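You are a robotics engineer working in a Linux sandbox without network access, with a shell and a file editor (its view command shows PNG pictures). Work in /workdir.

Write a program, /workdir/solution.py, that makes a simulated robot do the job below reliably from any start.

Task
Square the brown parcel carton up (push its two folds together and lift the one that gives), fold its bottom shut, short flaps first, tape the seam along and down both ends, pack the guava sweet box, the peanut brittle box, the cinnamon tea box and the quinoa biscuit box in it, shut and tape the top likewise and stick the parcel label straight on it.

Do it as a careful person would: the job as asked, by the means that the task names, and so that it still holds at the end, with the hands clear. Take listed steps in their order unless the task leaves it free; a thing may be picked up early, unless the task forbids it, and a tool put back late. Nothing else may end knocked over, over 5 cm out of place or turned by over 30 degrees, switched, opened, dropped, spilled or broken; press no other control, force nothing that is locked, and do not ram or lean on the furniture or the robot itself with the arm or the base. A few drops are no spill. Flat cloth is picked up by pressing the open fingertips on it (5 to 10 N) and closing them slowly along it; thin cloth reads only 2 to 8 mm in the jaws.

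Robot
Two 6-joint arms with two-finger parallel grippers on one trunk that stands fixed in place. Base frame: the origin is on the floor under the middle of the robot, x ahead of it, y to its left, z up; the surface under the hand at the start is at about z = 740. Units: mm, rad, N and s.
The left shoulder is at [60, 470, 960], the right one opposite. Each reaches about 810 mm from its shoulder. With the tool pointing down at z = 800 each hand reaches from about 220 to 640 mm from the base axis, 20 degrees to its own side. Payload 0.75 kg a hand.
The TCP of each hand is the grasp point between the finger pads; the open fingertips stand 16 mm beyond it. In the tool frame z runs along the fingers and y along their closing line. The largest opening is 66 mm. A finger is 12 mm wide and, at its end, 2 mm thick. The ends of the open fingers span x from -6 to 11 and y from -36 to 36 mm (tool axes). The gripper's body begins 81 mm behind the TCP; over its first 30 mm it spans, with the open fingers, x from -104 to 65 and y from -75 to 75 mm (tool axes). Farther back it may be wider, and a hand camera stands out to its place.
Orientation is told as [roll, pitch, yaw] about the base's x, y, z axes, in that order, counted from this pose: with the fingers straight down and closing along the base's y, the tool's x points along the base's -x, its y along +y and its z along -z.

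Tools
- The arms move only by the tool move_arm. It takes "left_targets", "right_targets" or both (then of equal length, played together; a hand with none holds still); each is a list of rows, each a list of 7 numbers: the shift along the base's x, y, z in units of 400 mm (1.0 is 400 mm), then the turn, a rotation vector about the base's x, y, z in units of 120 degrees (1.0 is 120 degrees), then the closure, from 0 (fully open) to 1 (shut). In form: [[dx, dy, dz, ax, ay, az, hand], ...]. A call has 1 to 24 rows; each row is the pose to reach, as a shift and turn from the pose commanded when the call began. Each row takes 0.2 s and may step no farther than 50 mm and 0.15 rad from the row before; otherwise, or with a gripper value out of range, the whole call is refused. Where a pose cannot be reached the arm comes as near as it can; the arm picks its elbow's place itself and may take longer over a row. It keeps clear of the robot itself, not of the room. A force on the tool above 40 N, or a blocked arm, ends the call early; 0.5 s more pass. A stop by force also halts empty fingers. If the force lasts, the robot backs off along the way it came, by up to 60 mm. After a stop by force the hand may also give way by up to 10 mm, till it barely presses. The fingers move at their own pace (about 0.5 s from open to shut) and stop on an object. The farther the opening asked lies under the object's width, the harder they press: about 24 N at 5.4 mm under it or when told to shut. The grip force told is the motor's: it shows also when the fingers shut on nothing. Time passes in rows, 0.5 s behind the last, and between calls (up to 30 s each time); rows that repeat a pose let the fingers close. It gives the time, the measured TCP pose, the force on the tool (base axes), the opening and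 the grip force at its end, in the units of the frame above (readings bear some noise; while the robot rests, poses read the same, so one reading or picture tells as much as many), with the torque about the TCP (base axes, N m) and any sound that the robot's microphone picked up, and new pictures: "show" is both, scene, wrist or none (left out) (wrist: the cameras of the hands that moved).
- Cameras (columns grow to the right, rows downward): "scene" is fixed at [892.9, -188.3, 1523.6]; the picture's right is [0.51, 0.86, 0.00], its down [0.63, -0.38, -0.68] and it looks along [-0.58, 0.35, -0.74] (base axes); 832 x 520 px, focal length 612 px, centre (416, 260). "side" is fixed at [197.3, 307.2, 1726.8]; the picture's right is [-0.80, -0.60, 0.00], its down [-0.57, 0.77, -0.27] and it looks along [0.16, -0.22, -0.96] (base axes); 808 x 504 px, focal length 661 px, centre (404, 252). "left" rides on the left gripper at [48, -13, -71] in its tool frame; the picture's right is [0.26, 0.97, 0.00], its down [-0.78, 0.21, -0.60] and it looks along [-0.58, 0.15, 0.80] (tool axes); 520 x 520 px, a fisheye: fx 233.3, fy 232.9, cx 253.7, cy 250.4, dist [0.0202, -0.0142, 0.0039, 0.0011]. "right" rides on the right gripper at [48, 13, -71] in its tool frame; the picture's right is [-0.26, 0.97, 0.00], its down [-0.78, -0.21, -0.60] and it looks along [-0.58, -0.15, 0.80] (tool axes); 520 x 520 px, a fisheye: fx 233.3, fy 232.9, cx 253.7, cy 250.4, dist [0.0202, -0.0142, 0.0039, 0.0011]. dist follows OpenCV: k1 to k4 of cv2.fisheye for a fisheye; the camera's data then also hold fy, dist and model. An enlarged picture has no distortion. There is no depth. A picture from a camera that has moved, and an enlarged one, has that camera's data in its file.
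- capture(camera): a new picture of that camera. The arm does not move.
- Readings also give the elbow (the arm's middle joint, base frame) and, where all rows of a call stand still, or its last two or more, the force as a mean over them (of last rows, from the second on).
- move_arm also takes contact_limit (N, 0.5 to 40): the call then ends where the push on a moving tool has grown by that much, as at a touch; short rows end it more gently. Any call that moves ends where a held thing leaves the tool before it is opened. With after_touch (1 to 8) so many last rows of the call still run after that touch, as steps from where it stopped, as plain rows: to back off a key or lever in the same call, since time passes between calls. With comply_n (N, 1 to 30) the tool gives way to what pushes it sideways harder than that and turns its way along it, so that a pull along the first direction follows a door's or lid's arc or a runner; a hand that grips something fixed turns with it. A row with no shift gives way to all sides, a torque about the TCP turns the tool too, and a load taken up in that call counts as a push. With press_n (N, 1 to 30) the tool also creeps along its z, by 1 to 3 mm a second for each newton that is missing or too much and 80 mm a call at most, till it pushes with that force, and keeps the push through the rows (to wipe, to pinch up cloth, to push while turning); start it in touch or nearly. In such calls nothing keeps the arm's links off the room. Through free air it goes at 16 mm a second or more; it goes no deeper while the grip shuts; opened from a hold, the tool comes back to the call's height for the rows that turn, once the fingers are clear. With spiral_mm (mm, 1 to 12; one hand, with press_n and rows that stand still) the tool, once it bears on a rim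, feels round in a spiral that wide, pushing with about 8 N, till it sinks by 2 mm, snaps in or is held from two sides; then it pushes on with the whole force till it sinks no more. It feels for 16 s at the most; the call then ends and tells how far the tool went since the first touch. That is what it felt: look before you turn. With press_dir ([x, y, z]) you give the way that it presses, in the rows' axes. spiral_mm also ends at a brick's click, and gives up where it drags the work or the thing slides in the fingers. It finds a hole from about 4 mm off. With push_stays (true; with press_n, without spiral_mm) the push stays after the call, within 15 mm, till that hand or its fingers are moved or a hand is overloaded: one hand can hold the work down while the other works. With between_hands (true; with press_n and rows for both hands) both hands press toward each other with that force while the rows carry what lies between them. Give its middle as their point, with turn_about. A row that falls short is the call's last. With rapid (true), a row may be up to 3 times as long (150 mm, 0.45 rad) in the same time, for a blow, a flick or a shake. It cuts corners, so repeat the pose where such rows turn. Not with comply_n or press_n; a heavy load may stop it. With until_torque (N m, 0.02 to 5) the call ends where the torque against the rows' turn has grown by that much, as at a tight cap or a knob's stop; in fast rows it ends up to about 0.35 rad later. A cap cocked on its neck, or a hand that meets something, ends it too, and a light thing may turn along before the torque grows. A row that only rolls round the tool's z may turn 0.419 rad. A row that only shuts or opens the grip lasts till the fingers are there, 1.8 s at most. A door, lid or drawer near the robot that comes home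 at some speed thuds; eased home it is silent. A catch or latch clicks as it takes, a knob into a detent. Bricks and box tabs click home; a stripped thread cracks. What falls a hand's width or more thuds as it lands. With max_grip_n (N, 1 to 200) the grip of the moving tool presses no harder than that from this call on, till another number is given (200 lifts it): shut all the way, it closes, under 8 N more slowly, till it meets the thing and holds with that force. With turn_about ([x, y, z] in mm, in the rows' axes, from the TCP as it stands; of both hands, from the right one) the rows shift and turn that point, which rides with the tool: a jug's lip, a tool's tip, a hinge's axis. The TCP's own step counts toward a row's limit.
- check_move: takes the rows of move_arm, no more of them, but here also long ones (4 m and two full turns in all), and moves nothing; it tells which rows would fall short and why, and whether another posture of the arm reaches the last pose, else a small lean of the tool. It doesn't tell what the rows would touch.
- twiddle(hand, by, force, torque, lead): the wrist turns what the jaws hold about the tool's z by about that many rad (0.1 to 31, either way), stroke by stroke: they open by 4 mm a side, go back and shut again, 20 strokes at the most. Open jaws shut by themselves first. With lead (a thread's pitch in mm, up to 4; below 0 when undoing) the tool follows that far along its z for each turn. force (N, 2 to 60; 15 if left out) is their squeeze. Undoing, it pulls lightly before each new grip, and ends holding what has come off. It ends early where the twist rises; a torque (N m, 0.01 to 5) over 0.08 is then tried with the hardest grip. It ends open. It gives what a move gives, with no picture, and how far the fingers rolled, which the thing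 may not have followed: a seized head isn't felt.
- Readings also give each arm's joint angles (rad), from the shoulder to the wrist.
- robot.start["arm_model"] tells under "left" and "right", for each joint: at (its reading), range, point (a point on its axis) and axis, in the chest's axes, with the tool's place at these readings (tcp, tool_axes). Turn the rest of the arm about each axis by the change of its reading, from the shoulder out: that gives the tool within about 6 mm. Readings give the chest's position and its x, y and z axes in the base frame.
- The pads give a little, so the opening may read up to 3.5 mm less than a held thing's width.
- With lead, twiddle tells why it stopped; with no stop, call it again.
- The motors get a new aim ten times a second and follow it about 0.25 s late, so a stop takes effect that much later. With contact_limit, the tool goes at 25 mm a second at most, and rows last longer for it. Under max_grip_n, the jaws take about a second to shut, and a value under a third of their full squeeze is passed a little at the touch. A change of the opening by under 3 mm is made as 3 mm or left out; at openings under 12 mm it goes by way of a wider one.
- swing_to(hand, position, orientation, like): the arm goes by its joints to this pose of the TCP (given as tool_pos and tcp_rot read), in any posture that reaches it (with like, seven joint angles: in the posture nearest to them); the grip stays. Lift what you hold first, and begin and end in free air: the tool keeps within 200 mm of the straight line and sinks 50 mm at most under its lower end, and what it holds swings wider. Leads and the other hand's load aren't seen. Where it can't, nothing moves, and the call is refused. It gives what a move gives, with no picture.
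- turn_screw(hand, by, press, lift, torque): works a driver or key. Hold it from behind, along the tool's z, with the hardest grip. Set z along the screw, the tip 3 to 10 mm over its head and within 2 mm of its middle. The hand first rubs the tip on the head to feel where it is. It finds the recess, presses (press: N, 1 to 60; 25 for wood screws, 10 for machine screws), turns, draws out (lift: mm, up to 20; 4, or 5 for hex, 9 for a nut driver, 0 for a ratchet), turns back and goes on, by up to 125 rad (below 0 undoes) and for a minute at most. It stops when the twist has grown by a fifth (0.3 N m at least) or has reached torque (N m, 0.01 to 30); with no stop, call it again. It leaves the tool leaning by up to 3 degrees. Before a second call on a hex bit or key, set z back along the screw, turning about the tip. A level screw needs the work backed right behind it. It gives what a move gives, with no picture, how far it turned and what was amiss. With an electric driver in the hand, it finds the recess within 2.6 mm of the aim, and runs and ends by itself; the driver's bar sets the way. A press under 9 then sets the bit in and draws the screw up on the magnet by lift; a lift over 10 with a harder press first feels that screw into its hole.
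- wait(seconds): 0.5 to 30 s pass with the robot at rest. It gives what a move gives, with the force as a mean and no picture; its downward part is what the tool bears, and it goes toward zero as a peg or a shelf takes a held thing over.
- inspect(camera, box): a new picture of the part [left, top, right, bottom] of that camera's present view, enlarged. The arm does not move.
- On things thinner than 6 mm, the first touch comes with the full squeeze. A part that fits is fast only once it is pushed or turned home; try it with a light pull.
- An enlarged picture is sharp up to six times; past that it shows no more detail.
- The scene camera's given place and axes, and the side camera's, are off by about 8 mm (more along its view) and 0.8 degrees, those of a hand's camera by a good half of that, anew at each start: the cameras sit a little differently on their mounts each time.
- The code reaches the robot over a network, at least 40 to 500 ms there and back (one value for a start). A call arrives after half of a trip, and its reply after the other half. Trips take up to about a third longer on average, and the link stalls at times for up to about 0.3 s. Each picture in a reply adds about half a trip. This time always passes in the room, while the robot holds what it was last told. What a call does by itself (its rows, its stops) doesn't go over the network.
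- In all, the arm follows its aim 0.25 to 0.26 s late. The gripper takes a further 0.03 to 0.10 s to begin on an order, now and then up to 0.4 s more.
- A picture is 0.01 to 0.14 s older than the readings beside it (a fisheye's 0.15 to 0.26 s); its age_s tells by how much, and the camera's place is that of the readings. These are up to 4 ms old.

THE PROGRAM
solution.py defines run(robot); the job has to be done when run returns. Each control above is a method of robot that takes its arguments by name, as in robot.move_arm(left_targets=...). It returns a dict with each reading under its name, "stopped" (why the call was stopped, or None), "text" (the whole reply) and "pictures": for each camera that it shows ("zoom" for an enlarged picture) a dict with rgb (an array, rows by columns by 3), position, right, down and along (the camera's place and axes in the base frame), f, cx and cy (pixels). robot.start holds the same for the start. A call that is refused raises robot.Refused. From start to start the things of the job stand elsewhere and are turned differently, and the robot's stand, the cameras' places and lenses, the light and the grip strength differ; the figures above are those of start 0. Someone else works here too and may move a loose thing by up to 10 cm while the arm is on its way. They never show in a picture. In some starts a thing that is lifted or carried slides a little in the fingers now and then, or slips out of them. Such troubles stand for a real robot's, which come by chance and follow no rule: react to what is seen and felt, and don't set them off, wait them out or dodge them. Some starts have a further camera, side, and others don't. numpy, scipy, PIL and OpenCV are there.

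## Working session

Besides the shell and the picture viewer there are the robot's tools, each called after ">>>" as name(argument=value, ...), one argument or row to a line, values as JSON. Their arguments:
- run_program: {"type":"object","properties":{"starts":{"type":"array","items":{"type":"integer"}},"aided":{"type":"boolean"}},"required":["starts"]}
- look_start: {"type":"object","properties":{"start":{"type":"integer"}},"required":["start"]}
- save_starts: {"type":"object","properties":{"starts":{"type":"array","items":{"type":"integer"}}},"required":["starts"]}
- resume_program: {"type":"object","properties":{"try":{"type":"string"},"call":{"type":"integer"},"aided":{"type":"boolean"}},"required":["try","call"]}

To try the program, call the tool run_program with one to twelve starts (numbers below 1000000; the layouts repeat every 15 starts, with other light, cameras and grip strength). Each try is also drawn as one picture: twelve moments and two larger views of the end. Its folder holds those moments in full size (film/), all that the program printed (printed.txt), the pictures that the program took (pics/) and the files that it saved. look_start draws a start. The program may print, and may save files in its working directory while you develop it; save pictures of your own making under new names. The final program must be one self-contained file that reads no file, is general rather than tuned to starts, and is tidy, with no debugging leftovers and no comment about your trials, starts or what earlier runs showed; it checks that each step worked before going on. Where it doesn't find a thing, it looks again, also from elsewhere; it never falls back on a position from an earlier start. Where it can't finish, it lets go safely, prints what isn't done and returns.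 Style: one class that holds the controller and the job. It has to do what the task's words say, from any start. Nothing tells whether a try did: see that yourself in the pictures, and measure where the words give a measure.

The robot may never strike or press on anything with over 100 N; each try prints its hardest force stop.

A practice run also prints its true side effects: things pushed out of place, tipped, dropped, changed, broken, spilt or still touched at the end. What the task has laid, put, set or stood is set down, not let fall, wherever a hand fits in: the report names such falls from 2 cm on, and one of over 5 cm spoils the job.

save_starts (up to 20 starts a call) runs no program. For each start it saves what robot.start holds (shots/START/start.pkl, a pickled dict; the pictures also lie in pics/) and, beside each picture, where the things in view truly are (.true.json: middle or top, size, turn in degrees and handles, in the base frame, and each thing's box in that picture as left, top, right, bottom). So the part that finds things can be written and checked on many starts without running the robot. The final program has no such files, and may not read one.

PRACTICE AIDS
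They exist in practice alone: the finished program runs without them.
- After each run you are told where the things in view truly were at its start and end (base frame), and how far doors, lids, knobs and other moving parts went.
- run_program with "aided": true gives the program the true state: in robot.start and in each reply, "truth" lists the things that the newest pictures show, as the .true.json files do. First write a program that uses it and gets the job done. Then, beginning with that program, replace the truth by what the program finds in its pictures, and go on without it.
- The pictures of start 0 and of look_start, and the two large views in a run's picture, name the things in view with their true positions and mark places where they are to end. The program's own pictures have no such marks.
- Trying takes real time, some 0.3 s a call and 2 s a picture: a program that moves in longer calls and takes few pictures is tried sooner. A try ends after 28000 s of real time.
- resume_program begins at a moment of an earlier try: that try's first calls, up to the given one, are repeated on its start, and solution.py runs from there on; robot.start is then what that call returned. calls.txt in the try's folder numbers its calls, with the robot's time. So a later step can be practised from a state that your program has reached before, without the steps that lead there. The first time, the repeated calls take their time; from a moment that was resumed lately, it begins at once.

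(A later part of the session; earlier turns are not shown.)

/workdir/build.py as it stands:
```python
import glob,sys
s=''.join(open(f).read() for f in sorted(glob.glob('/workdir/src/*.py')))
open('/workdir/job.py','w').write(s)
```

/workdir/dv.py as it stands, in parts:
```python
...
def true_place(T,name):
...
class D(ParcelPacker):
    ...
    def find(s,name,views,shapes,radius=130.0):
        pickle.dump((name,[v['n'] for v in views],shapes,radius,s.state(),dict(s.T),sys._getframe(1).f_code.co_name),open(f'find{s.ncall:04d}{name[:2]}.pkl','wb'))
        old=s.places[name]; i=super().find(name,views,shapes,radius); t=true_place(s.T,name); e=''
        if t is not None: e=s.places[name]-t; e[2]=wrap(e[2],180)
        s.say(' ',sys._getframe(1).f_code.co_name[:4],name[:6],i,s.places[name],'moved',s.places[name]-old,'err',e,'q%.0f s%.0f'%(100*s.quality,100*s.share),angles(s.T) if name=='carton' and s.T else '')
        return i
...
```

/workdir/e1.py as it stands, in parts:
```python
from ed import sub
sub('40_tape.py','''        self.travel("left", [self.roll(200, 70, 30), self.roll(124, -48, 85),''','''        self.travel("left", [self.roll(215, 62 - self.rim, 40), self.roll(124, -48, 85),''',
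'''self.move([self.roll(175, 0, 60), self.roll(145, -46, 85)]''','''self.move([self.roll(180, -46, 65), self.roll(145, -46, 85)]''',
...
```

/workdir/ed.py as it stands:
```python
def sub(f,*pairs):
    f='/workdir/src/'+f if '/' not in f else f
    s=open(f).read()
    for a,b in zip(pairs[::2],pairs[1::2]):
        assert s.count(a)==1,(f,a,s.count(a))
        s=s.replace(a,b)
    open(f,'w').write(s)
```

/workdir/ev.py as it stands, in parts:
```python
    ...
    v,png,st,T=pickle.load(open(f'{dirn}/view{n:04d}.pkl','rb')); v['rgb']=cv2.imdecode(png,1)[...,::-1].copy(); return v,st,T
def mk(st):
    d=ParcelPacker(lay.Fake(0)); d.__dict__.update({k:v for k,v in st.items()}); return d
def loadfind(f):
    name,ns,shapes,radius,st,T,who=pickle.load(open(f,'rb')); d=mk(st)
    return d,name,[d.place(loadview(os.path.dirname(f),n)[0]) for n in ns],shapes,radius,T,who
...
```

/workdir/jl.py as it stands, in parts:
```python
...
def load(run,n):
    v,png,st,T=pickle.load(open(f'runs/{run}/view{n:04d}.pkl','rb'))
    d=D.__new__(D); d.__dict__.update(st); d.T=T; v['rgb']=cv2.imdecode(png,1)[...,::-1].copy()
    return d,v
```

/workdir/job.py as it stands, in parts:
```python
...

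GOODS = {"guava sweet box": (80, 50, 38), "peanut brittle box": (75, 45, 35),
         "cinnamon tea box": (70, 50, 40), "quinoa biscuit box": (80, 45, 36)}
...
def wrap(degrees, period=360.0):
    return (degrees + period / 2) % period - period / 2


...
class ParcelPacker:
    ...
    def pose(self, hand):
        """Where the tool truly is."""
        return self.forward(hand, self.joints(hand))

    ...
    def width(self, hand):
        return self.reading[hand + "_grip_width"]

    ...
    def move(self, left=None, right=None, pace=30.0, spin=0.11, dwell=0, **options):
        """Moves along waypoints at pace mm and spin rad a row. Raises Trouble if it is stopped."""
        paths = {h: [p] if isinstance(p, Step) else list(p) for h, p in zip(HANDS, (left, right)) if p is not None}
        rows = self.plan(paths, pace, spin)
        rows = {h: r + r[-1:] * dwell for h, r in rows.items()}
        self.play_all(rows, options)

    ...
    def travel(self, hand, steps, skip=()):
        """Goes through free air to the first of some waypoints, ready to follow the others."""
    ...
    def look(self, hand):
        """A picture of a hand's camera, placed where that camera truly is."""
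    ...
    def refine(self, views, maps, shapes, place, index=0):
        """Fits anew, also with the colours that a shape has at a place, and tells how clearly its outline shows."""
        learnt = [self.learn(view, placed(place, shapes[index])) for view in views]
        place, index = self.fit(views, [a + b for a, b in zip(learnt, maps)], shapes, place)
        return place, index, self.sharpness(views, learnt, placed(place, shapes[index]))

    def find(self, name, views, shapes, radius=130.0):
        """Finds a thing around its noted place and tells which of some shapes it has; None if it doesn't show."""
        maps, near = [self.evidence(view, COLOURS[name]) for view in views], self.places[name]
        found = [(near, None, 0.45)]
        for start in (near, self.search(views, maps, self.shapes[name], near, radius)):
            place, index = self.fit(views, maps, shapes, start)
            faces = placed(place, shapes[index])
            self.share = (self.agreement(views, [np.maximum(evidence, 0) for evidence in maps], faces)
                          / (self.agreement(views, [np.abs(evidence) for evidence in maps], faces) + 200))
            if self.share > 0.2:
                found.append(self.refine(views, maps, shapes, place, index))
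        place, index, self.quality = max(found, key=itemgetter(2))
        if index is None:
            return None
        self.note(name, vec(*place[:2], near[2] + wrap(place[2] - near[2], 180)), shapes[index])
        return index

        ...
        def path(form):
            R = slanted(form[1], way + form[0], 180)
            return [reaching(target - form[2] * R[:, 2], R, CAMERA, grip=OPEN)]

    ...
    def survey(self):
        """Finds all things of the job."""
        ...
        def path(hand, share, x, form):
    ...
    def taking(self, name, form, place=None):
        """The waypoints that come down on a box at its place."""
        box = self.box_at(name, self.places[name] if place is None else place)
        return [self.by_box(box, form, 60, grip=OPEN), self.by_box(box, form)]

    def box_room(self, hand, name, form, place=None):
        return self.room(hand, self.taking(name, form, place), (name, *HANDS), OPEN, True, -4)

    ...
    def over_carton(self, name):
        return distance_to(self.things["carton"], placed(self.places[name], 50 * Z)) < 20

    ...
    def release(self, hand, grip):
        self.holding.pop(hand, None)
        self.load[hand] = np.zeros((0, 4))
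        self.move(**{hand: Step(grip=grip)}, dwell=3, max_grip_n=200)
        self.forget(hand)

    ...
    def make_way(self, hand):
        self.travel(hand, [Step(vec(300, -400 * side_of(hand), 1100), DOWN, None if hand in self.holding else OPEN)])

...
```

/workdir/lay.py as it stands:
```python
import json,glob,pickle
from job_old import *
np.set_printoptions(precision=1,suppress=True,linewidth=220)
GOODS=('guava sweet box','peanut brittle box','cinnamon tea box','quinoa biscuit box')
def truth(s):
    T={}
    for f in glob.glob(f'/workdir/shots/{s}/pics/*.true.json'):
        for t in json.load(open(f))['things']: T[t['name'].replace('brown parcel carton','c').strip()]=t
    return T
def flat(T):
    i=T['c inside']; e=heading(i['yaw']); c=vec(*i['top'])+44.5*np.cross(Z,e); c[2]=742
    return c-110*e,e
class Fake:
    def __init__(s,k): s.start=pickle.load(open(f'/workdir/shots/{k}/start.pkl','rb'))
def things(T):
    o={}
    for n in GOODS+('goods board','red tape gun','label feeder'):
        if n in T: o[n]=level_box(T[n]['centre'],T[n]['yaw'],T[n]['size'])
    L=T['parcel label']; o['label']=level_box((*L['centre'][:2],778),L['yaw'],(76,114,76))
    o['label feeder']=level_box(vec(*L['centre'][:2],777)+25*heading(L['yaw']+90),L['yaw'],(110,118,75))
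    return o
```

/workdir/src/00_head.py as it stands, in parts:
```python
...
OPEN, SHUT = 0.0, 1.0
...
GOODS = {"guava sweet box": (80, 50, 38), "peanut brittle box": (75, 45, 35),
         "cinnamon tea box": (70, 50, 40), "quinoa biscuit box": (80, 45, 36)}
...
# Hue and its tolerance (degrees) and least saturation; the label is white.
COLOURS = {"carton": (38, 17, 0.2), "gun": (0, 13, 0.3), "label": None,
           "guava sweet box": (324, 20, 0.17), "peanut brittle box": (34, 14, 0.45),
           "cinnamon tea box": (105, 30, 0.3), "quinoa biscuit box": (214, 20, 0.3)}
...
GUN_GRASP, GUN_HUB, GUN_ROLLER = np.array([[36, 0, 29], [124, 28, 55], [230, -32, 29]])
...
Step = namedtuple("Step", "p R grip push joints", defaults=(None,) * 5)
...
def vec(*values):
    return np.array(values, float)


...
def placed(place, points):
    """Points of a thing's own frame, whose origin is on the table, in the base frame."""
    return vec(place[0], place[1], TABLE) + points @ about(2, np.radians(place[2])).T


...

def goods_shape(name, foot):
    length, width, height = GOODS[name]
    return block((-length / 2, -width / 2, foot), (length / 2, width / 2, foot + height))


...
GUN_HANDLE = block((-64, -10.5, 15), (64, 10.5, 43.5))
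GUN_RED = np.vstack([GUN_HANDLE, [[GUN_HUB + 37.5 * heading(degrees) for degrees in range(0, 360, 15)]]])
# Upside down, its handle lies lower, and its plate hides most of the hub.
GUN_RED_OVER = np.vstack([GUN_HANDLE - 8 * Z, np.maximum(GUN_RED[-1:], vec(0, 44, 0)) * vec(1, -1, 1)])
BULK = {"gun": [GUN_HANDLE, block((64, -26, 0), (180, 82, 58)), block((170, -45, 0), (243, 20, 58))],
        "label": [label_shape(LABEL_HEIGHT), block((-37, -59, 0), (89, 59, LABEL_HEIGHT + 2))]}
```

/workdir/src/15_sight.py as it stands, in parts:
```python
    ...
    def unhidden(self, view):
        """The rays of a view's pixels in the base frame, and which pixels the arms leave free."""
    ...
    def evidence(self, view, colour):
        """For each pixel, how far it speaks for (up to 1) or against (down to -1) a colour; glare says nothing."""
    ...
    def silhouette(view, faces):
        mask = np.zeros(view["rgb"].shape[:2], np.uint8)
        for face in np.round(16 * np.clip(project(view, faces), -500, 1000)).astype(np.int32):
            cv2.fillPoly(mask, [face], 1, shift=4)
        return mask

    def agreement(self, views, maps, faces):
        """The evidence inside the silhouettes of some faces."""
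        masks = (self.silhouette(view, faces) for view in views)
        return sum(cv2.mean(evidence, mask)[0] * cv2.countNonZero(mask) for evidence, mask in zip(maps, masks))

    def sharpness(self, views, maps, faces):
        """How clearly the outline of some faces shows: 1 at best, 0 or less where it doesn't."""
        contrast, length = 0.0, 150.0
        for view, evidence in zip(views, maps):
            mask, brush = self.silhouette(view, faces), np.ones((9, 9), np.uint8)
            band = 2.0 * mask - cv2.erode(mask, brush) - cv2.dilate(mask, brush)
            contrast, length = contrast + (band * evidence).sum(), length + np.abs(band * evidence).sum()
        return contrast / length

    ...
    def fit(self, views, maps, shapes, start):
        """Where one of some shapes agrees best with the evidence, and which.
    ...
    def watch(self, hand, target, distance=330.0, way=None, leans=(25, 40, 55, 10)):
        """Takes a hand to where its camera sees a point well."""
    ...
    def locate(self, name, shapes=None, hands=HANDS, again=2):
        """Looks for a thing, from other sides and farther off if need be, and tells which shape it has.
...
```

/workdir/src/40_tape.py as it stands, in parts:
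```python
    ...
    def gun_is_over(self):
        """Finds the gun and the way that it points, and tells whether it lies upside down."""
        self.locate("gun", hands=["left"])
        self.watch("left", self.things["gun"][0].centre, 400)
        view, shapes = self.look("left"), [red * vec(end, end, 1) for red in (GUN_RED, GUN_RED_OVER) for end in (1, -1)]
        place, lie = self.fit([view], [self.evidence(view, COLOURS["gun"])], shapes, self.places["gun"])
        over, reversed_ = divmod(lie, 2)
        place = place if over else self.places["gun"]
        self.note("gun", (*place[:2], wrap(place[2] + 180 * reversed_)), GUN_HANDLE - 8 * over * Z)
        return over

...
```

View /workdir/v/m.png

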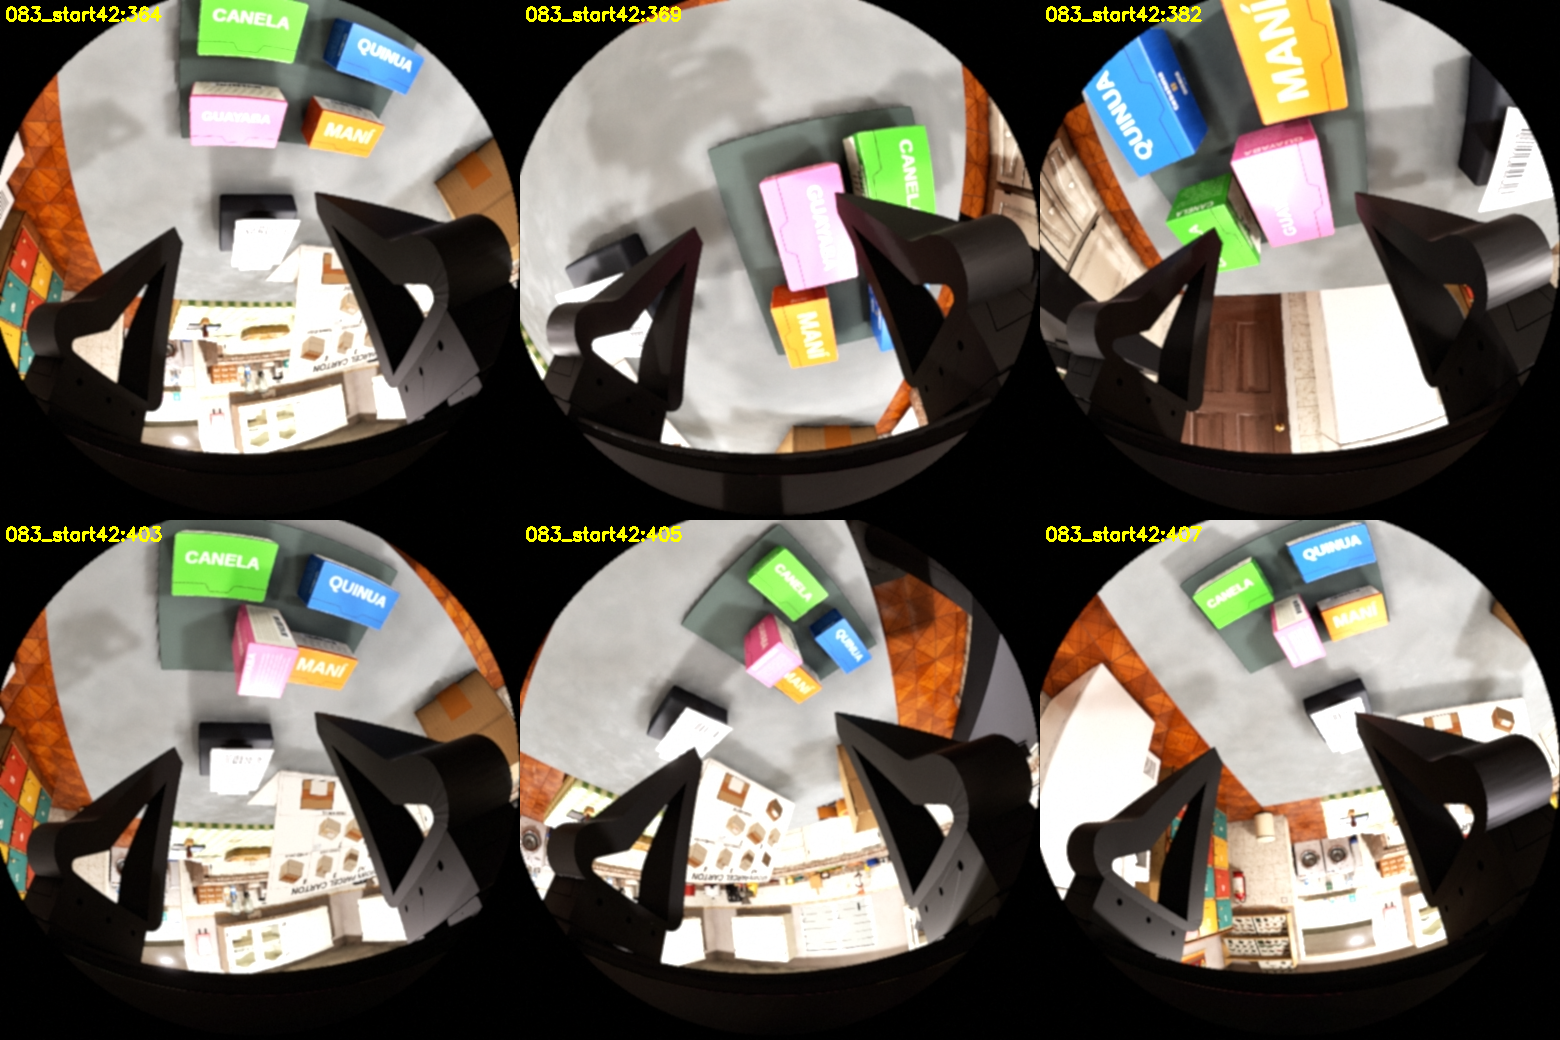

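```bash
cd /workdir; python3 - <<'EOF'
from ed import sub
sub('40_tape.py','''        """Finds the gun and the way that it points, and tells whether it lies upside down."""
        self.locate("gun", hands=["left"])
        self.watch("left", self.things["gun"][0].centre, 400)
        view, shapes = self.look("left"), [red * vec(end, end, 1) for red in (GUN_RED, GUN_RED_OVER) for end in (1, -1)]
        place, lie = self.fit([view], [self.evidence(view, COLOURS["gun"])], shapes, self.places["gun"])
        over, reversed_ = divmod(lie, 2)
        place = place if over else self.places["gun"]
''','''        """Finds the gun, and sees by its hub and roll which way it points and whether it lies upside down."""
        self.locate("gun", hands=["left"])
        self.watch("left", self.things["gun"][0].centre, 400)
        view, place = self.look("left"), self.places["gun"]
        lies = [vec(end, end * side, 1) for side in (1, -1) for end in (1, -1)]
        hub, roll = (vec(*(self.share([view], [self.evidence(view, COLOURS[part])], placed(place, face * lie)) for lie in lies))
                     for part, face in (("hub", GUN_RED[-1:]), ("roll", GUN_BULGE)))
        over, reversed_ = divmod(np.argmax(hub + roll - np.roll(roll, 2) / 2), 2)
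''')
sub('00_head.py','''# Upside down, its handle lies lower, and its plate hides most of the hub.
GUN_RED_OVER = np.vstack([GUN_HANDLE - 8 * Z, np.maximum(GUN_RED[-1:], vec(0, 44, 0)) * vec(1, -1, 1)])
''','''# The part of the roll that the plate doesn't hide when the gun lies upside down.
GUN_BULGE = np.maximum(GUN_HUB + 1.4 * (GUN_RED[-1:] - GUN_HUB), 32 * Y)
''')
sub('00_head.py','''"gun": (0, 13, 0.3), "label": None,''','''"gun": (0, 13, 0.3), "hub": (355, 20, 0.08), "roll": (15, 35, 0.12), "label": None,''')
sub('15_sight.py','''    def sharpness(self''','''    def share(self, views, maps, faces):
        """The mean evidence inside the silhouettes of some faces."""
        return self.agreement(views, maps, faces) / (self.agreement(views, map(np.abs, maps), faces) + 100)

    def sharpness(self''')
EOF
cat > t57.py <<'EOF'
from ev import *
name=sys.argv[1]
for dn in sorted(glob.glob('runs/083_*')+glob.glob('runs/077_*')):
    out=[]
    for f in sorted(glob.glob(f'{dn}/find*{name[:2]}.pkl'))[1:4]:
        try: d,nm,views,shapes,radius,T,who=loadfind(f)
        except Exception as e: continue
        t=true_place(T,nm)
        if t is None: continue
        v=views[0]; F=placed(t,shapes[0][-1:]); m=cv2.erode(d.silhouette(v,F),np.ones((5,5),np.uint8))>0; m&=d.unhidden(v)[1]
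        if m.sum()<100: continue
        rgb=cv2.GaussianBlur(v['rgb'].astype(np.float32),(0,0),.7); cast=1+(d.tint[v['hand']]-1)*np.clip((255-rgb)/90,0,1)
        hsv=cv2.cvtColor((rgb/cast).astype(np.float32),cv2.COLOR_RGB2HSV)[m]; k=hsv[:,1]>=np.median(hsv[:,1])
        out.append('%s h%3.0f s%.2f v%3.0f'%(v['hand'][0],*np.median(hsv[k],0)))
    print(dn[5:8],dn[-2:],' | '.join(out))
EOF
python3 t57.py guava
```

```text
077 30 l h  4 s0.59 v251 | l h  3 s0.76 v228 | l h  4 s0.59 v244
077 31 l h  4 s0.62 v254 | l h  3 s0.76 v226 | l h  3 s0.64 v250
077 32 l h  3 s0.67 v226 | l h  3 s0.83 v188 | l h  3 s0.67 v224
077 33 l h  3 s0.68 v217 | l h  3 s0.77 v201 | l h  3 s0.66 v252
077 34 
077 35 l h  6 s0.55 v255 | l h  4 s0.69 v254 | l h  7 s0.51 v254
077 36 l h  3 s0.64 v229 | l h  3 s0.78 v242 | l h  3 s0.64 v219
077 37 l h  4 s0.66 v224 | l h  3 s0.82 v202 | l h  4 s0.65 v238
077 38 l h  3 s0.68 v225 | l h  3 s0.81 v176 | l h  3 s0.69 v197
077 39 l h  3 s0.70 v211 | l h  3 s0.86 v173 | l h  3 s0.69 v205
077 40 l h  3 s0.61 v254 | l h  3 s0.71 v253 | l h  3 s0.62 v254
077 41 l h  4 s0.69 v229 | l h  3 s0.82 v187 | l h  4 s0.68 v201
083 42 l h  4 s0.62 v248 | l h  3 s0.74 v230 | l h  4 s0.62 v241
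083 43 l h  2 s0.63 v225
083 44 l h  3 s0.70 v234
083 45 l h  3 s0.70 v244 | l h  3 s0.84 v194 | l h  3 s0.70 v238
083 46 l h  3 s0.67 v237 | l h  3 s0.78 v209 | l h  3 s0.67 v227
083 47 l h  3 s0.66 v229 | l h  3 s0.81 v197 | l h  3 s0.64 v254
083 48 l h  4 s0.62 v244 | l h  3 s0.74 v209 | l h  4 s0.63 v224
083 49 l h  3 s0.63 v254 | l h  2 s0.78 v218 | l h  3 s0.65 v253
083 50 l h  3 s0.66 v252 | l h  3 s0.79 v194 | l h  3 s0.66 v226
083 51 l h  4 s0.62 v244 | l h  4 s0.75 v223 | l h  4 s0.62 v240
083 52 l h  4 s0.62 v254 | l h  3 s0.78 v236 | l h  4 s0.60 v254
083 53 l h  3 s0.62 v254
```

```bash
cd /workdir; cat > t57.py <<'EOF'
from ev import *
for name in sys.argv[1:]:
  rows=[]
  for dn in sorted(glob.glob('runs/083_*')+glob.glob('runs/077_*')+glob.glob('runs/075_*')):
    for f in sorted(glob.glob(f'{dn}/find*{name[:2]}.pkl'))[:14]:
        nm,ns,shapes,radius,st,T,who=pickle.load(open(f,'rb'))
        if not nm.startswith(name) or who=='survey' or nm not in T or abs(T[nm]['centre'][2]-763)>8: continue
        d,nm,views,shapes,radius,T,who=loadfind(f); t=true_place(T,nm)
        v=views[0]; F=placed(t,shapes[0][-1:]); m=cv2.erode(d.silhouette(v,F),np.ones((5,5),np.uint8))>0; m&=d.unhidden(v)[1]
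        if m.sum()<100: continue
        rgb=cv2.GaussianBlur(v['rgb'].astype(np.float32),(0,0),.7); cast=1+(d.tint[v['hand']]-1)*np.clip((255-rgb)/90,0,1)
        hsv=cv2.cvtColor((rgb/cast).astype(np.float32),cv2.COLOR_RGB2HSV)[m]; k=hsv[:,1]>=np.median(hsv[:,1])
        rows.append((*np.median(hsv[k],0),int(dn[-2:])))
  rows=np.array(rows); np.set_printoptions(precision=2)
  print(name,len(rows),'hue',np.percentile(rows[:,0],[0,5,25,50,75,95,100]),'sat',np.percentile(rows[:,1],[0,5,25,50,75,100]))
  print(rows[np.argsort(rows[:,0])[:4]].tolist().__repr__()[:0], np.round(rows[np.argsort(rows[:,1])[:6]],2).tolist())
EOF
python3 t57.py guava peanut cinnamon quinoa; grep -h "None" runs/083_start4[3-9]/log.txt runs/083_start5*/log.txt | cut -c1-110 | head
```

```text
guava 99 hue [300.03 300.27 314.24 325.07 329.33 332.1  335.62] sat [0.12 0.13 0.24 0.34 0.42 0.52]
 [[300.03, 0.12, 254.84, 42.0], [300.19, 0.12, 254.78, 42.0], [300.2, 0.12, 254.83, 42.0], [301.07, 0.13, 254.78, 42.0], [300.15, 0.13, 254.83, 42.0], [300.56, 0.13, 254.56, 15.0]]
peanut 99 hue [25.24 26.53 30.89 34.83 39.31 43.04 46.16] sat [0.48 0.54 0.71 0.79 0.84 0.91]
 [[30.99, 0.48, 187.07, 31.0], [42.57, 0.52, 253.71, 24.0], [39.07, 0.52, 253.61, 17.0], [44.14, 0.52, 254.75, 27.0], [37.52, 0.53, 254.68, 50.0], [40.91, 0.55, 252.64, 26.0]]
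cinnamon 101 hue [ 99.34 100.38 103.11 104.82 106.52 107.56 108.05] sat [0.44 0.48 0.61 0.69 0.73 0.8 ]
 [[104.62, 0.44, 216.92, 50.0], [100.71, 0.46, 220.18, 33.0], [101.0, 0.46, 236.32, 38.0], [101.35, 0.47, 233.81, 38.0], [99.34, 0.48, 229.41, 33.0], [102.54, 0.48, 245.2, 27.0]]
quinoa 85 hue [207.69 210.19 211.93 214.5  216.32 218.02 218.29] sat [0.53 0.58 0.73 0.77 0.82 0.88]
 [[214.18, 0.53, 231.35, 33.0], [210.84, 0.54, 245.68, 26.0], [214.4, 0.54, 241.96, 45.0], [210.31, 0.57, 228.95, 26.0], [211.15, 0.58, 221.83, 27.0], [212.4, 0.58, 215.48, 38.0]]
TypeError: 'NoneType' object is not subscriptable
TypeError: 'NoneType' object is not subscriptable
 711   loca gun None [404.8 558.4   0.2] moved [0. 0. 0.] err [ 88.  181.9  -0.8] q45 s53 
 713   loca gun None [404.8 558.4   0.2] moved [0. 0. 0.] err [ 88.  181.9  -0.8] q45 s85 
TypeError: 'NoneType' object is not subscriptable
```

```bash
cd /workdir; python3 - <<'EOF'
from ed import sub
sub('15_sight.py','''            self.share = (self.agreement(views, [np.maximum(evidence, 0) for evidence in maps], faces)
                          / (self.agreement(views, [np.abs(evidence) for evidence in maps], faces) + 200))
            if self.share > 0.2:
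''','''            if self.share(views, maps, placed(place, shapes[index])) > -0.6:
''')
sub('15_sight.py','''            faces = placed(place, shapes[index])
            if self.share(''','''            if self.share(''')
sub('15_sight.py','''        """The mean evidence inside the silhouettes of some faces."""
        return self.agreement(views, maps, faces) / (self.agreement(views, map(np.abs, maps), faces) + 100)''','''        """The mean evidence inside the silhouettes of some faces; a little counts against them anyway."""
        return (self.agreement(views, maps, faces) - 100) / (self.agreement(views, map(np.abs, maps), faces) + 100)''')
EOF
sed -i "s/'q%.0f s%.0f'%(100\*s.quality,100\*s.share)/'q%.0f'%(100*s.quality)/" dv.py; sed -i 's/^def mk(st):/def mk(st):\n    st={k:v for k,v in st.items() if k!="share"}/' ev.py; python3 build.py
cat > t58.py <<'EOF'
from ev import *
import job
name='guava sweet box'; C=[(324,20,.17),(318,28,.08),(320,30,.1)]; R={c:[] for c in C}
for dn in sorted(glob.glob('runs/083_*')+glob.glob('runs/077_*')+glob.glob('runs/075_*')):
    for f in sorted(glob.glob(f'{dn}/find*gu.pkl'))[:12]:
        nm,ns,shapes,radius,st,T,who=pickle.load(open(f,'rb'))
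        if nm!=name or who=='survey' or nm not in T or abs(T[nm]['centre'][2]-763)>8: continue
        d,nm,views,shapes,radius,T,who=loadfind(f); t=true_place(T,nm); p0=d.places[nm]
        for c in C:
            job.COLOURS[name]=c; d.places[nm]=p0; i=d.find(nm,views,shapes,radius); e=d.places[nm]-t
            R[c].append((99 if i is None else np.hypot(*e[:2]),abs(wrap(e[2],180)),d.quality))
for c in C:
    a=np.array(R[c]); np.set_printoptions(precision=2); print(c,len(a),'none',(a[:,0]==99).sum(),np.percentile(a[:,0],[50,90,97,100]),np.percentile(a[:,1],[50,90,100]),np.percentile(a[:,2],[0,5,50]))
EOF
python3 t58.py
```

```text
(324, 20, 0.17) 91 none 2 [ 1.46  2.83  7.06 99.  ] [0.38 1.25 4.75] [0.45 0.63 0.84]
(318, 28, 0.08) 91 none 0 [1.25 2.57 3.24 7.75] [0.38 1.25 2.25] [0.62 0.66 0.84]
(320, 30, 0.1) 91 none 0 [1.35 2.51 3.47 7.75] [0.38 1.12 2.12] [0.63 0.65 0.83]
```

```bash
cd /workdir; python3 - <<'EOF'
from ed import sub
sub('00_head.py','(324, 20, 0.17)','(318, 28, 0.08)')
EOF
python3 build.py; cat > solution.py <<'EOF'
import sys; sys.path.insert(0,'/workdir')
from dv import *
def run(robot):
    s=D(robot); s.survey(); s.make_way('left')
    for name,F in zip(GOODS,(11,14,18,200)):
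        s.locate(name,hands=['right'])
        room,form=max((s.box_room('right',name,f),f) for f in product((0,),(1,-1),(22,)))
        s.travel('right',s.taking(name,form)); g=s.taking(name,form); s.move(right=g,pace=12,dwell=2)
        s.move(right=Step(grip=SHUT),dwell=8,max_grip_n=F)
        w,f=s.width('right'),s.reading['right_grasp_force']
        s.move(right=[g[0]._replace(grip=None),Step(g[0].p+60*Z),Step(g[0].p+60*Z-40*X),g[0]._replace(grip=None)],pace=30,dwell=3)
        s.look('right'); t=s.T.get(name); p=s.pose('right')[0]
        print('GRIP',name,F,w,f,s.width('right'),t and (vec(*t['centre'])-p,t['size']))
        s.move(right=g[1],pace=8,dwell=2); s.release('right',OPEN); s.move(right=g[0])
    s.make_way('right')
EOF
cat > sol_grip.py < solution.py
```

```text
(no output)
```

>>> run_program(
  starts=[42,44],
  aided=true,
)

```text
start 42: the program crashed; ended at 126 s after 49 calls; force stops 0; side effects: none; picture: runs/084_start42/film.png
truly, at the start (base frame, mm): guava sweet box middle [505.0, -161.0, 768.0], turned 104.0 degrees; brown parcel carton inside top [484.0, 322.0, 818.0], turned -97.0 degrees; peanut brittle box middle [478.0, -52.0, 766.0], turned 104.0 degrees; cinnamon tea box middle [421.0, -181.0, 769.0], turned 104.0 degrees; quinoa biscuit box middle [395.0, -72.0, 767.0], turned 104.0 degrees; parcel label middle [650.0, -76.0, 815.0], turned -75.0 degrees; brown parcel carton back bottom flap middle [421.0, 179.0, 751.0], turned to 0.0 degrees (shut 90.0, open 0.0); brown parcel carton front bottom flap middle [440.0, 327.0, 742.0], turned to 0.0 degrees (shut 90.0, open 0.0); brown parcel carton left bottom flap middle [448.0, 362.0, 748.0], turned to 0.0 degrees (shut 90.0, open 0.0); brown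 parcel carton right bottom flap middle [421.0, 143.0, 744.0], turned to -0.0 degrees (shut 90.0, open 0.0); brown parcel carton back wall middle [509.0, 168.0, 751.0], turned to 178.0 degrees (shut 90.0, open 0.0); brown parcel carton left wall middle [533.0, 351.0, 748.0], turned to 2.0 degrees (shut 90.0, open 0.0); brown parcel carton right wall middle [505.0, 133.0, 744.0], turned to 2.0 degrees (shut 90.0, open 0.0); brown parcel carton back top flap middle [598.0, 156.0, 751.0], turned to 0.0 degrees (shut 90.0, open 0.0); brown parcel carton front top flap middle [616.0, 305.0, 742.0], turned to 0.0 degrees (shut 90.0, open 0.0); brown parcel carton left top flap middle [617.0, 340.0, 748.0], turned to 0.0 degrees (shut 90.0, open 0.0)
truly, at the end (base frame, mm): guava sweet box middle [505.0, -161.0, 768.0], turned 104.0 degrees; brown parcel carton inside top [484.0, 322.0, 818.0], turned -97.0 degrees; peanut brittle box middle [478.0, -52.0, 766.0], turned 104.0 degrees; cinnamon tea box middle [421.0, -181.0, 769.0], turned 104.0 degrees; quinoa biscuit box middle [395.0, -72.0, 767.0], turned 104.0 degrees; parcel label middle [650.0, -76.0, 815.0], turned -75.0 degrees; goods board middle [450.0, -116.0, 744.0], turned 104.0 degrees; brown parcel carton left bottom flap middle [448.0, 362.0, 748.0], turned to 0.0 degrees (shut 90.0, open 0.0); brown parcel carton front bottom flap middle [440.0, 327.0, 742.0], turned to 0.0 degrees (shut 90.0, open 0.0); label feeder middle [675.0, -69.0, 777.0], turned -75.0 degrees; brown parcel carton right bottom flap middle [421.0, 143.0, 744.0], turned to -0.0 degrees (shut 90.0, open 0.0); brown parcel carton left wall middle [533.0, 351.0, 748.0], turned to 2.0 degrees (shut 90.0, open 0.0); brown parcel carton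 right wall middle [505.0, 133.0, 744.0], turned to 2.0 degrees (shut 90.0, open 0.0); brown parcel carton back bottom flap middle [421.0, 179.0, 751.0], turned to 0.0 degrees (shut 90.0, open 0.0); brown parcel carton back wall middle [509.0, 168.0, 751.0], turned to 178.0 degrees (shut 90.0, open 0.0)
truly, parts that move: brown parcel carton back bottom flap turns from 90 (shut) to 0 (open) degrees: 0 at the start, 0 to 0 on the way, 0 at the end; brown parcel carton front bottom flap turns from 90 (shut) to 0 (open) degrees: 0 at the start, 0 to 0 on the way, 0 at the end; brown parcel carton left bottom flap turns from 90 (shut) to 0 (open) degrees: 0 at the start, 0 to 0 on the way, 0 at the end; brown parcel carton right bottom flap turns from 90 (shut) to 0 (open) degrees: -0 at the start, -0 to -0 on the way, -0 at the end; brown parcel carton back wall turns from 90 (shut) to 0 (open) degrees: 178 at the start, 178 to 178 on the way, 178 at the end; brown parcel carton left wall turns from 90 (shut) to 0 (open) degrees: 2 at the start, 2 to 2 on the way, 2 at the end; brown parcel carton right wall turns from 90 (shut) to 0 (open) degrees: 2 at the start, 2 to 2 on the way, 2 at the end; brown parcel carton back top flap turns from 90 (shut) to 0 (open) degrees: 0 at the start, 0 to 0 on the way, 0 at the end
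  30   surv carton 0 [519.5 239.8  -7. ] moved [79.5 39.8 -7. ] err [ 0.6 -2.3  0.2] q73 wall 2/2 b:0,-0,0,0 t:?,?,0,0
  30   surv gun 0 [437.5 559.   13.1] moved [-2.5 59.  13.1] err  q91 
  30   surv label 0 [651.5 -76.2  14.8] moved [211.5 -76.2  14.8] err [ 1.5 -0.2 -0.2] q79 
  30   surv guava  0 [ 505.  -161.   -76.5] moved [ 65.  -31.  -76.5] err [ 0.   0.  -0.5] q79 
  30   surv peanut 0 [478.  -53.  -75.9] moved [ 38.   77.  -75.9] err [ 0.  -1.   0.1] q80 
  30   surv cinnam 0 [ 422.2 -181.2  -76.5] moved [-17.8 -51.2 -76.5] err [ 1.2 -0.2 -0.5] q85 
  30   surv quinoa 0 [396.  -73.  -76.1] moved [-44.   57.  -76.1] err [ 1.  -1.  -0.1] q85 
  33   loca guava  0 [ 505. -161.  -77.] moved [ 0.   0.  -0.5] err [ 0.  0. -1.] q66 
GRIP guava sweet box 11 49.3 8.6 49.3 (array([  4.4, -20.4, -12.2]), [80.0, 50.0, 38.0])
  43   loca peanut None [478.  -53.  -75.9] moved [0. 0. 0.] err [ 0.  -1.   0.1] q45 
  45   loca peanut None [478.  -53.  -75.9] moved [0. 0. 0.] err [ 0.  -1.   0.1] q45 
  47   loca peanut None [478.  -53.  -75.9] moved [0. 0. 0.] err [ 0.  -1.   0.1] q45 
  49   loca peanut 0 [781.  184.  -84.5] moved [303.  237.   -8.6] err [303.  236.   -8.5] q45 
Traceback (most recent call last):
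  File "solution.py", line 6, in run
    s.locate(name,hands=['right'])
    ~~~~~~~~^^^^^^^^^^^^^^^^^^^^^^
  File "/workdir/job.py", line 958, in locate
    return self.locate(name, shapes, hands, again - 1) if far and again else index
           ~~~~~~~~~~~^^^^^^^^^^^^^^^^^^^^^^^^^^^^^^^^
  File "/workdir/job.py", line 954, in locate
    self.watch(h, target, near + farther, bearing(target - self.shoulder(h)) + swing)
    ~~~~~~~~~~^^^^^^^^^^^^^^^^^^^^^^^^^^^^^^^^^^^^^^^^^^^^^^^^^^^^^^^^^^^^^^^^^^^^^^^
  File "/workdir/job.py", line 946, in watch
    self.travel(hand, self.choose(hand, path, forms, 25.0, grip=OPEN, fingers=True))
                      ~~~~~~~~~~~^^^^^^^^^^^^^^^^^^^^^^^^^^^^^^^^^^^^^^^^^^^^^^^^^^
  File "/workdir/job.py", line 637, in choose
    raise Trouble(f"the {hand} hand has no room for its next move")
RuntimeError: the right hand has no room for its next move

start 44: the program ran to its end; ended at 178 s after 77 calls; force stops 0; side effects: parcel biscuits broken; picture: runs/084_start44/film.png
truly, at the start (base frame, mm): brown parcel carton middle [428.0, 264.0, 742.0], turned -88.0 degrees; guava sweet box middle [429.0, -196.0, 768.0], turned 95.0 degrees; brown parcel carton inside top [383.0, 262.0, 818.0], turned -88.0 degrees; peanut brittle box middle [419.0, -84.0, 766.0], turned 95.0 degrees; cinnamon tea box middle [343.0, -204.0, 769.0], turned 95.0 degrees; quinoa biscuit box middle [333.0, -92.0, 767.0], turned 95.0 degrees; parcel label middle [597.0, -66.0, 815.0], turned -67.0 degrees; brown parcel carton left wall middle [426.0, 299.0, 748.0], turned to 2.0 degrees (shut 90.0, open 0.0); brown parcel carton left top flap middle [511.0, 302.0, 748.0], turned to 0.0 degrees (shut 90.0, open 0.0); goods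 board middle [381.0, -144.0, 744.0], turned 95.0 degrees; brown parcel carton left bottom flap middle [341.0, 295.0, 748.0], turned to 0.0 degrees (shut 90.0, open 0.0); brown parcel carton front top flap middle [516.0, 267.0, 742.0], turned to 0.0 degrees (shut 90.0, open 0.0); brown parcel carton front bottom flap middle [339.0, 260.0, 742.0], turned to 0.0 degrees (shut 90.0, open 0.0); brown parcel carton back bottom flap middle [345.0, 110.0, 751.0], turned to 0.0 degrees (shut 90.0, open 0.0); red tape gun middle [473.0, 572.0, 769.0], turned 4.0 degrees; brown parcel carton back wall middle [433.0, 114.0, 751.0], turned to 178.0 degrees (shut 90.0, open 0.0)
truly, at the end (base frame, mm): brown parcel carton middle [428.0, 264.0, 742.0], turned -88.0 degrees; guava sweet box middle [427.0, -197.0, 768.0], turned 96.0 degrees; brown parcel carton inside top [383.0, 262.0, 818.0], turned -88.0 degrees; peanut brittle box middle [417.0, -85.0, 766.0], turned 94.0 degrees; cinnamon tea box middle [343.0, -205.0, 769.0], turned 95.0 degrees; quinoa biscuit box middle [333.0, -91.0, 767.0], turned 95.0 degrees; parcel label middle [597.0, -66.0, 815.0], turned -67.0 degrees; brown parcel carton left bottom flap middle [341.0, 295.0, 748.0], turned to 0.0 degrees (shut 90.0, open 0.0); brown parcel carton front bottom flap middle [339.0, 260.0, 742.0], turned to 0.0 degrees (shut 90.0, open 0.0); brown parcel carton left wall middle [426.0, 299.0, 748.0], turned to 2.0 degrees (shut 90.0, open 0.0); brown parcel carton left top flap middle [511.0, 302.0, 748.0], turned to 0.0 degrees (shut 90.0, open 0.0); red tape gun middle [473.0, 572.0, 769.0], turned 4.0 degrees; brown parcel carton front top flap middle [516.0, 267.0, 742.0], turned to 0.0 degrees (shut 90.0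, open 0.0); goods board middle [381.0, -144.0, 744.0], turned 95.0 degrees
truly, parts that move: brown parcel carton left wall turns from 90 (shut) to 0 (open) degrees: 2 at the start, 2 to 2 on the way, 2 at the end; brown parcel carton left top flap turns from 90 (shut) to 0 (open) degrees: 0 at the start, 0 to 0 on the way, 0 at the end; brown parcel carton left bottom flap turns from 90 (shut) to 0 (open) degrees: 0 at the start, 0 to 0 on the way, 0 at the end; brown parcel carton front top flap turns from 90 (shut) to 0 (open) degrees: 0 at the start, 0 to 0 on the way, 0 at the end; brown parcel carton front bottom flap turns from 90 (shut) to 0 (open) degrees: 0 at the start, 0 to 0 on the way, 0 at the end; brown parcel carton back bottom flap turns from 90 (shut) to 0 (open) degrees: 0 at the start, 0 to 0 on the way, 0 at the end; brown parcel carton back wall turns from 90 (shut) to 0 (open) degrees: 178 at the start, 178 to 178 on the way, 178 at the end; brown parcel carton back top flap turns from 90 (shut) to 0 (open) degrees: 0 at the start, 0 to 0 on the way, 0 at the end
  30   surv carton 0 [428.8 186.5   2.5] moved [-11.2 -13.5   2.5] err [-1.7 -2.4  0.3] q71 wall 2/? b:0,-0,0,0 t:0,?,0,?
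  30   surv gun 0 [388.2 547.    3.9] moved [-51.8  47.    3.9] err  q90 
  30   surv label 0 [595.2 -66.   23.8] moved [155.2 -66.   23.8] err [-1.8  0.   0.8] q85 
  30   surv guava  0 [ 428.  -195.8  -84.5] moved [-12.  -65.8 -84.5] err [-1.   0.2  0.5] q84 
  30   surv peanut 0 [417.5 -85.  -85.8] moved [-22.5  45.  -85.8] err [-1.5 -1.  -0.8] q81 
  30   surv cinnam 0 [ 343.  -203.5  -83.8] moved [-97.  -73.5 -83.8] err [0.  0.5 1.2] q87 
  30   surv quinoa 0 [333.  -92.5 -85. ] moved [-107.    37.5  -85. ] err [ 0.  -0.5  0. ] q90 
  33   loca guava  0 [ 427.5 -195.5  -85. ] moved [-0.5  0.2 -0.5] err [-1.5  0.5  0. ] q69 
GRIP guava sweet box 11 49.3 9.8 49.3 (array([  2.5, -21.8, -14.3]), [80.0, 50.0, 38.0])
  43   loca peanut 0 [416.5 -85.2 -84.5] moved [-1.  -0.2  1.2] err [-2.5 -1.2  0.5] q64 
GRIP peanut brittle box 14 44.1 11.9 44.1 (array([ -0.6,  24.4, -11.2]), [75.0, 45.0, 35.0])
  55   loca cinnam 0 [ 342.  -204.   -86.1] moved [-1.  -0.5 -2.4] err [-1.   0.  -1.1] q77 
GRIP cinnamon tea box 18 48.2 15.1 48.2 (array([ -1.3,  23.3, -16.9]), [70.0, 50.0, 40.0])
  67   loca quinoa 0 [333.  -92.5 -85.1] moved [ 0.   0.  -0.1] err [ 0.  -0.5 -0.1] q78 
GRIP quinoa biscuit box 200 32.8 28.1 32.8 (array([ -1.3,  24.2, -12.7]), [80.0, 45.0, 36.0])
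```

```bash
cd /workdir; cat > t59.py <<'EOF'
from ev import *
ims=[]
for f in sys.argv[1:]:
    d,nm,views,shapes,radius,T,who=loadfind(f); t=true_place(T,nm); v=views[0]
    F=placed(t,shapes[0]); m=cv2.erode(d.silhouette(v,F[-1:]),np.ones((5,5),np.uint8))>0
    rgb=cv2.GaussianBlur(v['rgb'].astype(np.float32),(0,0),.7); cast=1+(d.tint[v['hand']]-1)*np.clip((255-rgb)/90,0,1)
    hsv=cv2.cvtColor((rgb/cast).astype(np.float32),cv2.COLOR_RGB2HSV)[m]; np.set_printoptions(precision=2)
    ev=d.evidence(v,COLOURS[nm]); print(f[-14:],np.percentile(hsv,[10,50,90],axis=0).T.tolist().__len__(),np.percentile(hsv,[10,50,90],axis=0).T.ravel(),'share',d.share([v],[ev],F),d.refine([v],[ev],shapes,t)[1:])
    ims.append(np.vstack([v['rgb'][...,::-1],cv2.cvtColor((127+127*ev).astype(np.uint8),cv2.COLOR_GRAY2BGR)]))
cv2.imwrite('v/m.png',np.hstack(ims))
EOF
python3 t59.py runs/084_start42/find004[357]pe.pkl
```

```text
find0043pe.pkl 3 [ 46.56  50.46  59.26   0.1    0.49   0.58 252.13 254.57 254.99] share -0.663568595991357 (0, np.float64(0.672516885126883))
find0045pe.pkl 3 [ 54.15  57.87  60.02   0.07   0.5    0.56 253.1  254.64 254.99] share -0.8987005627158015 (0, np.float64(0.805114443492579))
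find0047pe.pkl 3 [ 49.88  53.62  59.88   0.1    0.53   0.61 252.42 254.52 254.99] share -0.7828285501486777 (0, np.float64(0.6689298307412391))
```

View /workdir/v/m.png

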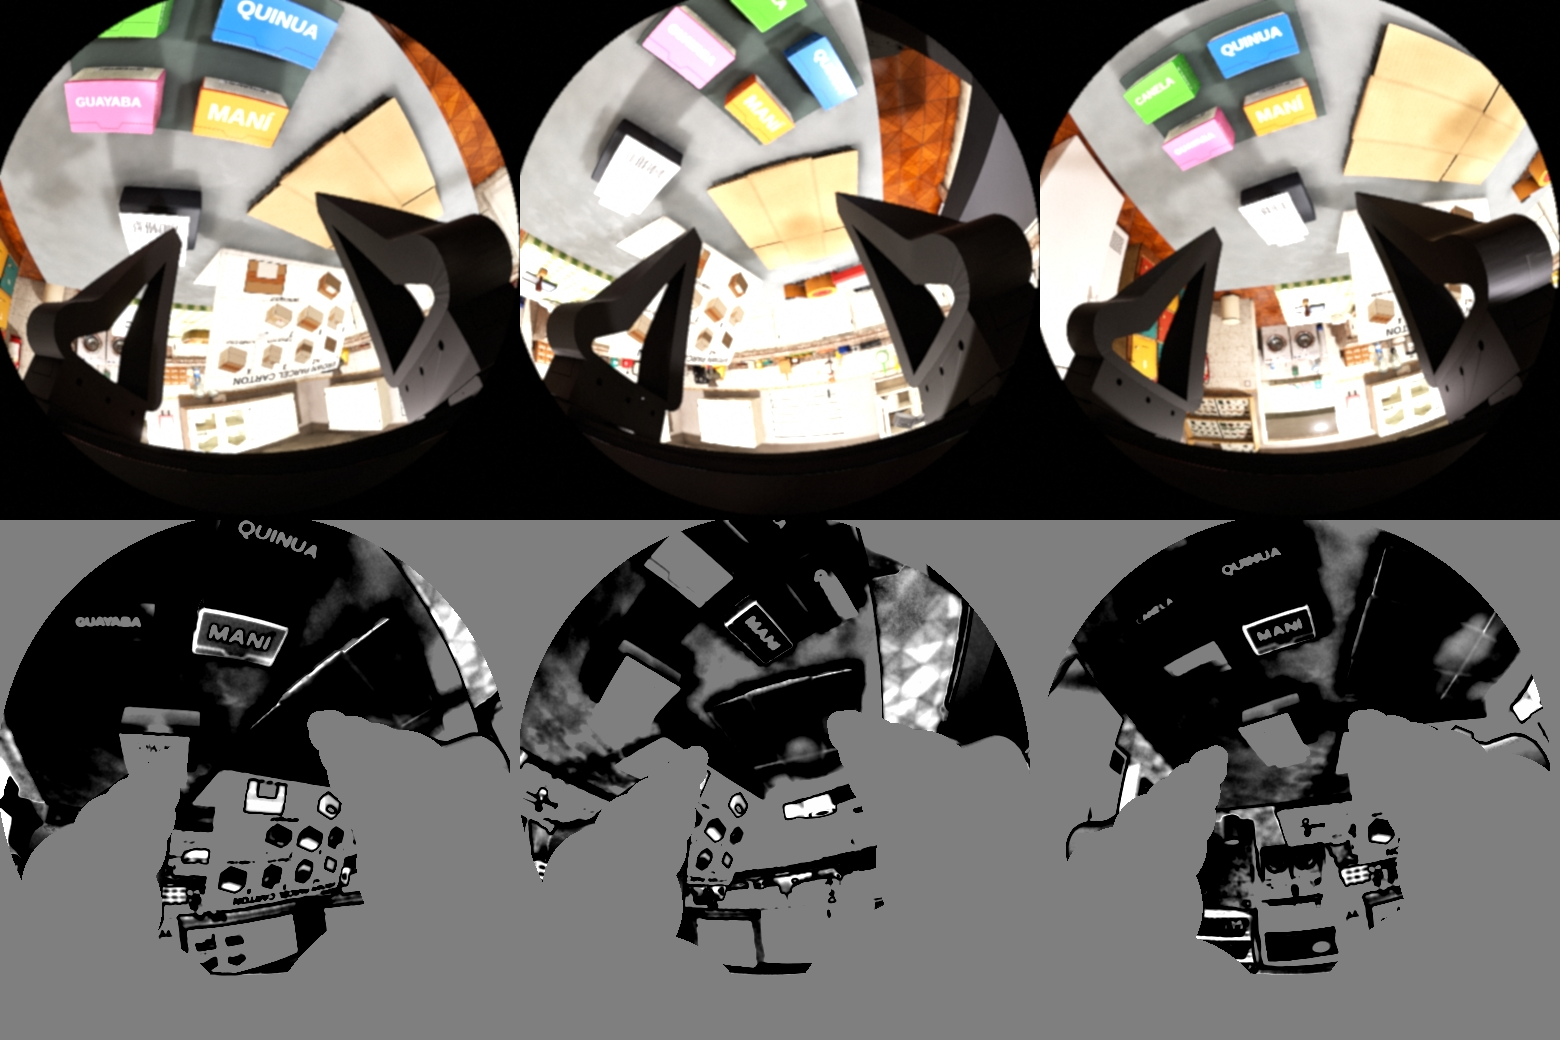

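```bash
cd /workdir; python3 - <<'EOF'
from ed import sub
sub('00_head.py','(34, 14, 0.45)','(42, 22, 0.42)')
sub('00_head.py','''def goods_shape(name, foot):
    length, width, height = GOODS[name]
''','''def goods_shape(name, foot, on_end=False):
    length, width, height = GOODS[name][::-1 if on_end else 1]
''')
EOF
python3 build.py; cat > t60.py <<'EOF'
from ev import *
R=[]
for dn in sorted(glob.glob('runs/083_*')+glob.glob('runs/084_*')+glob.glob('runs/077_*')):
    for f in sorted(glob.glob(f'{dn}/find*.pkl')):
        if f[-6:-4] not in('gu','pe','ci','qu'): continue
        nm,ns,shapes,radius,st,T,who=pickle.load(open(f,'rb'))
        if nm not in GOODS or who!='locate' or nm not in T: continue
        z=T[nm]['centre'][2]
        d,nm,views,shapes,radius,T,who=loadfind(f); t=true_place(T,nm); foot=shapes[0][...,2].min()
        if d.over_carton(nm): continue
        i=d.find(nm,views,[goods_shape(nm,foot,e) for e in(0,1)],radius); e=d.places[nm]-t
        R.append((nm[:3],f[5:],z,i,np.hypot(*e[:2]),abs(wrap(e[2],180)),d.quality))
for r in R:
    if r[2]>772 or r[3]!=0 or r[4]>6: print(*r[:4],'%.1f %.1f %.2f'%r[4:])
print(len(R))
EOF
python3 t60.py | cut -c1-80 | awk '!(/083_start42/ && NR%2)' | tail -40
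```

```text
cin 077_start31/find0475ci.pkl 795.0 0 28.4 0.1 0.64
cin 077_start31/find0487ci.pkl 795.0 0 27.8 1.9 0.62
cin 077_start31/find0502ci.pkl 795.0 0 21.4 0.8 0.68
cin 077_start31/find0514ci.pkl 795.0 0 21.6 1.5 0.70
cin 077_start31/find0536ci.pkl 795.0 None 12.2 0.4 0.45
cin 077_start35/find0543ci.pkl 787.0 0 6.4 5.4 0.61
cin 077_start35/find0556ci.pkl 787.0 0 5.4 8.1 0.63
cin 077_start35/find0568ci.pkl 787.0 0 6.3 8.0 0.65
cin 077_start35/find0583ci.pkl 786.0 0 4.2 6.2 0.64
gua 077_start36/find0341gu.pkl 759.0 0 6.8 1.6 0.65
pea 077_start36/find0395pe.pkl 757.0 0 6.9 1.9 0.64
cin 077_start36/find0439ci.pkl 760.0 0 6.6 0.8 0.67
qui 077_start36/find0493qu.pkl 758.0 0 7.0 1.2 0.64
cin 077_start38/find0426ci.pkl 769.0 0 6.3 2.0 0.60
gua 083_start42/find0405gu.pkl 789.0 0 15.8 25.2 0.51
gua 083_start42/find0409gu.pkl 789.0 1 1.8 49.5 0.69
gua 083_start42/find0418gu.pkl 789.0 0 19.0 25.5 0.52
gua 083_start42/find0422gu.pkl 789.0 1 2.8 59.0 0.63
gua 083_start42/find0431gu.pkl 789.0 0 15.8 19.1 0.48
gua 083_start42/find0435gu.pkl 789.0 1 1.8 52.4 0.70
gua 083_start42/find0444gu.pkl 789.0 0 17.9 21.5 0.58
gua 083_start42/find0448gu.pkl 789.0 0 34.0 26.1 0.63
gua 083_start42/find0457gu.pkl 789.0 1 1.9 49.5 0.74
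gua 083_start42/find0461gu.pkl 789.0 0 30.4 29.0 0.62
185
```

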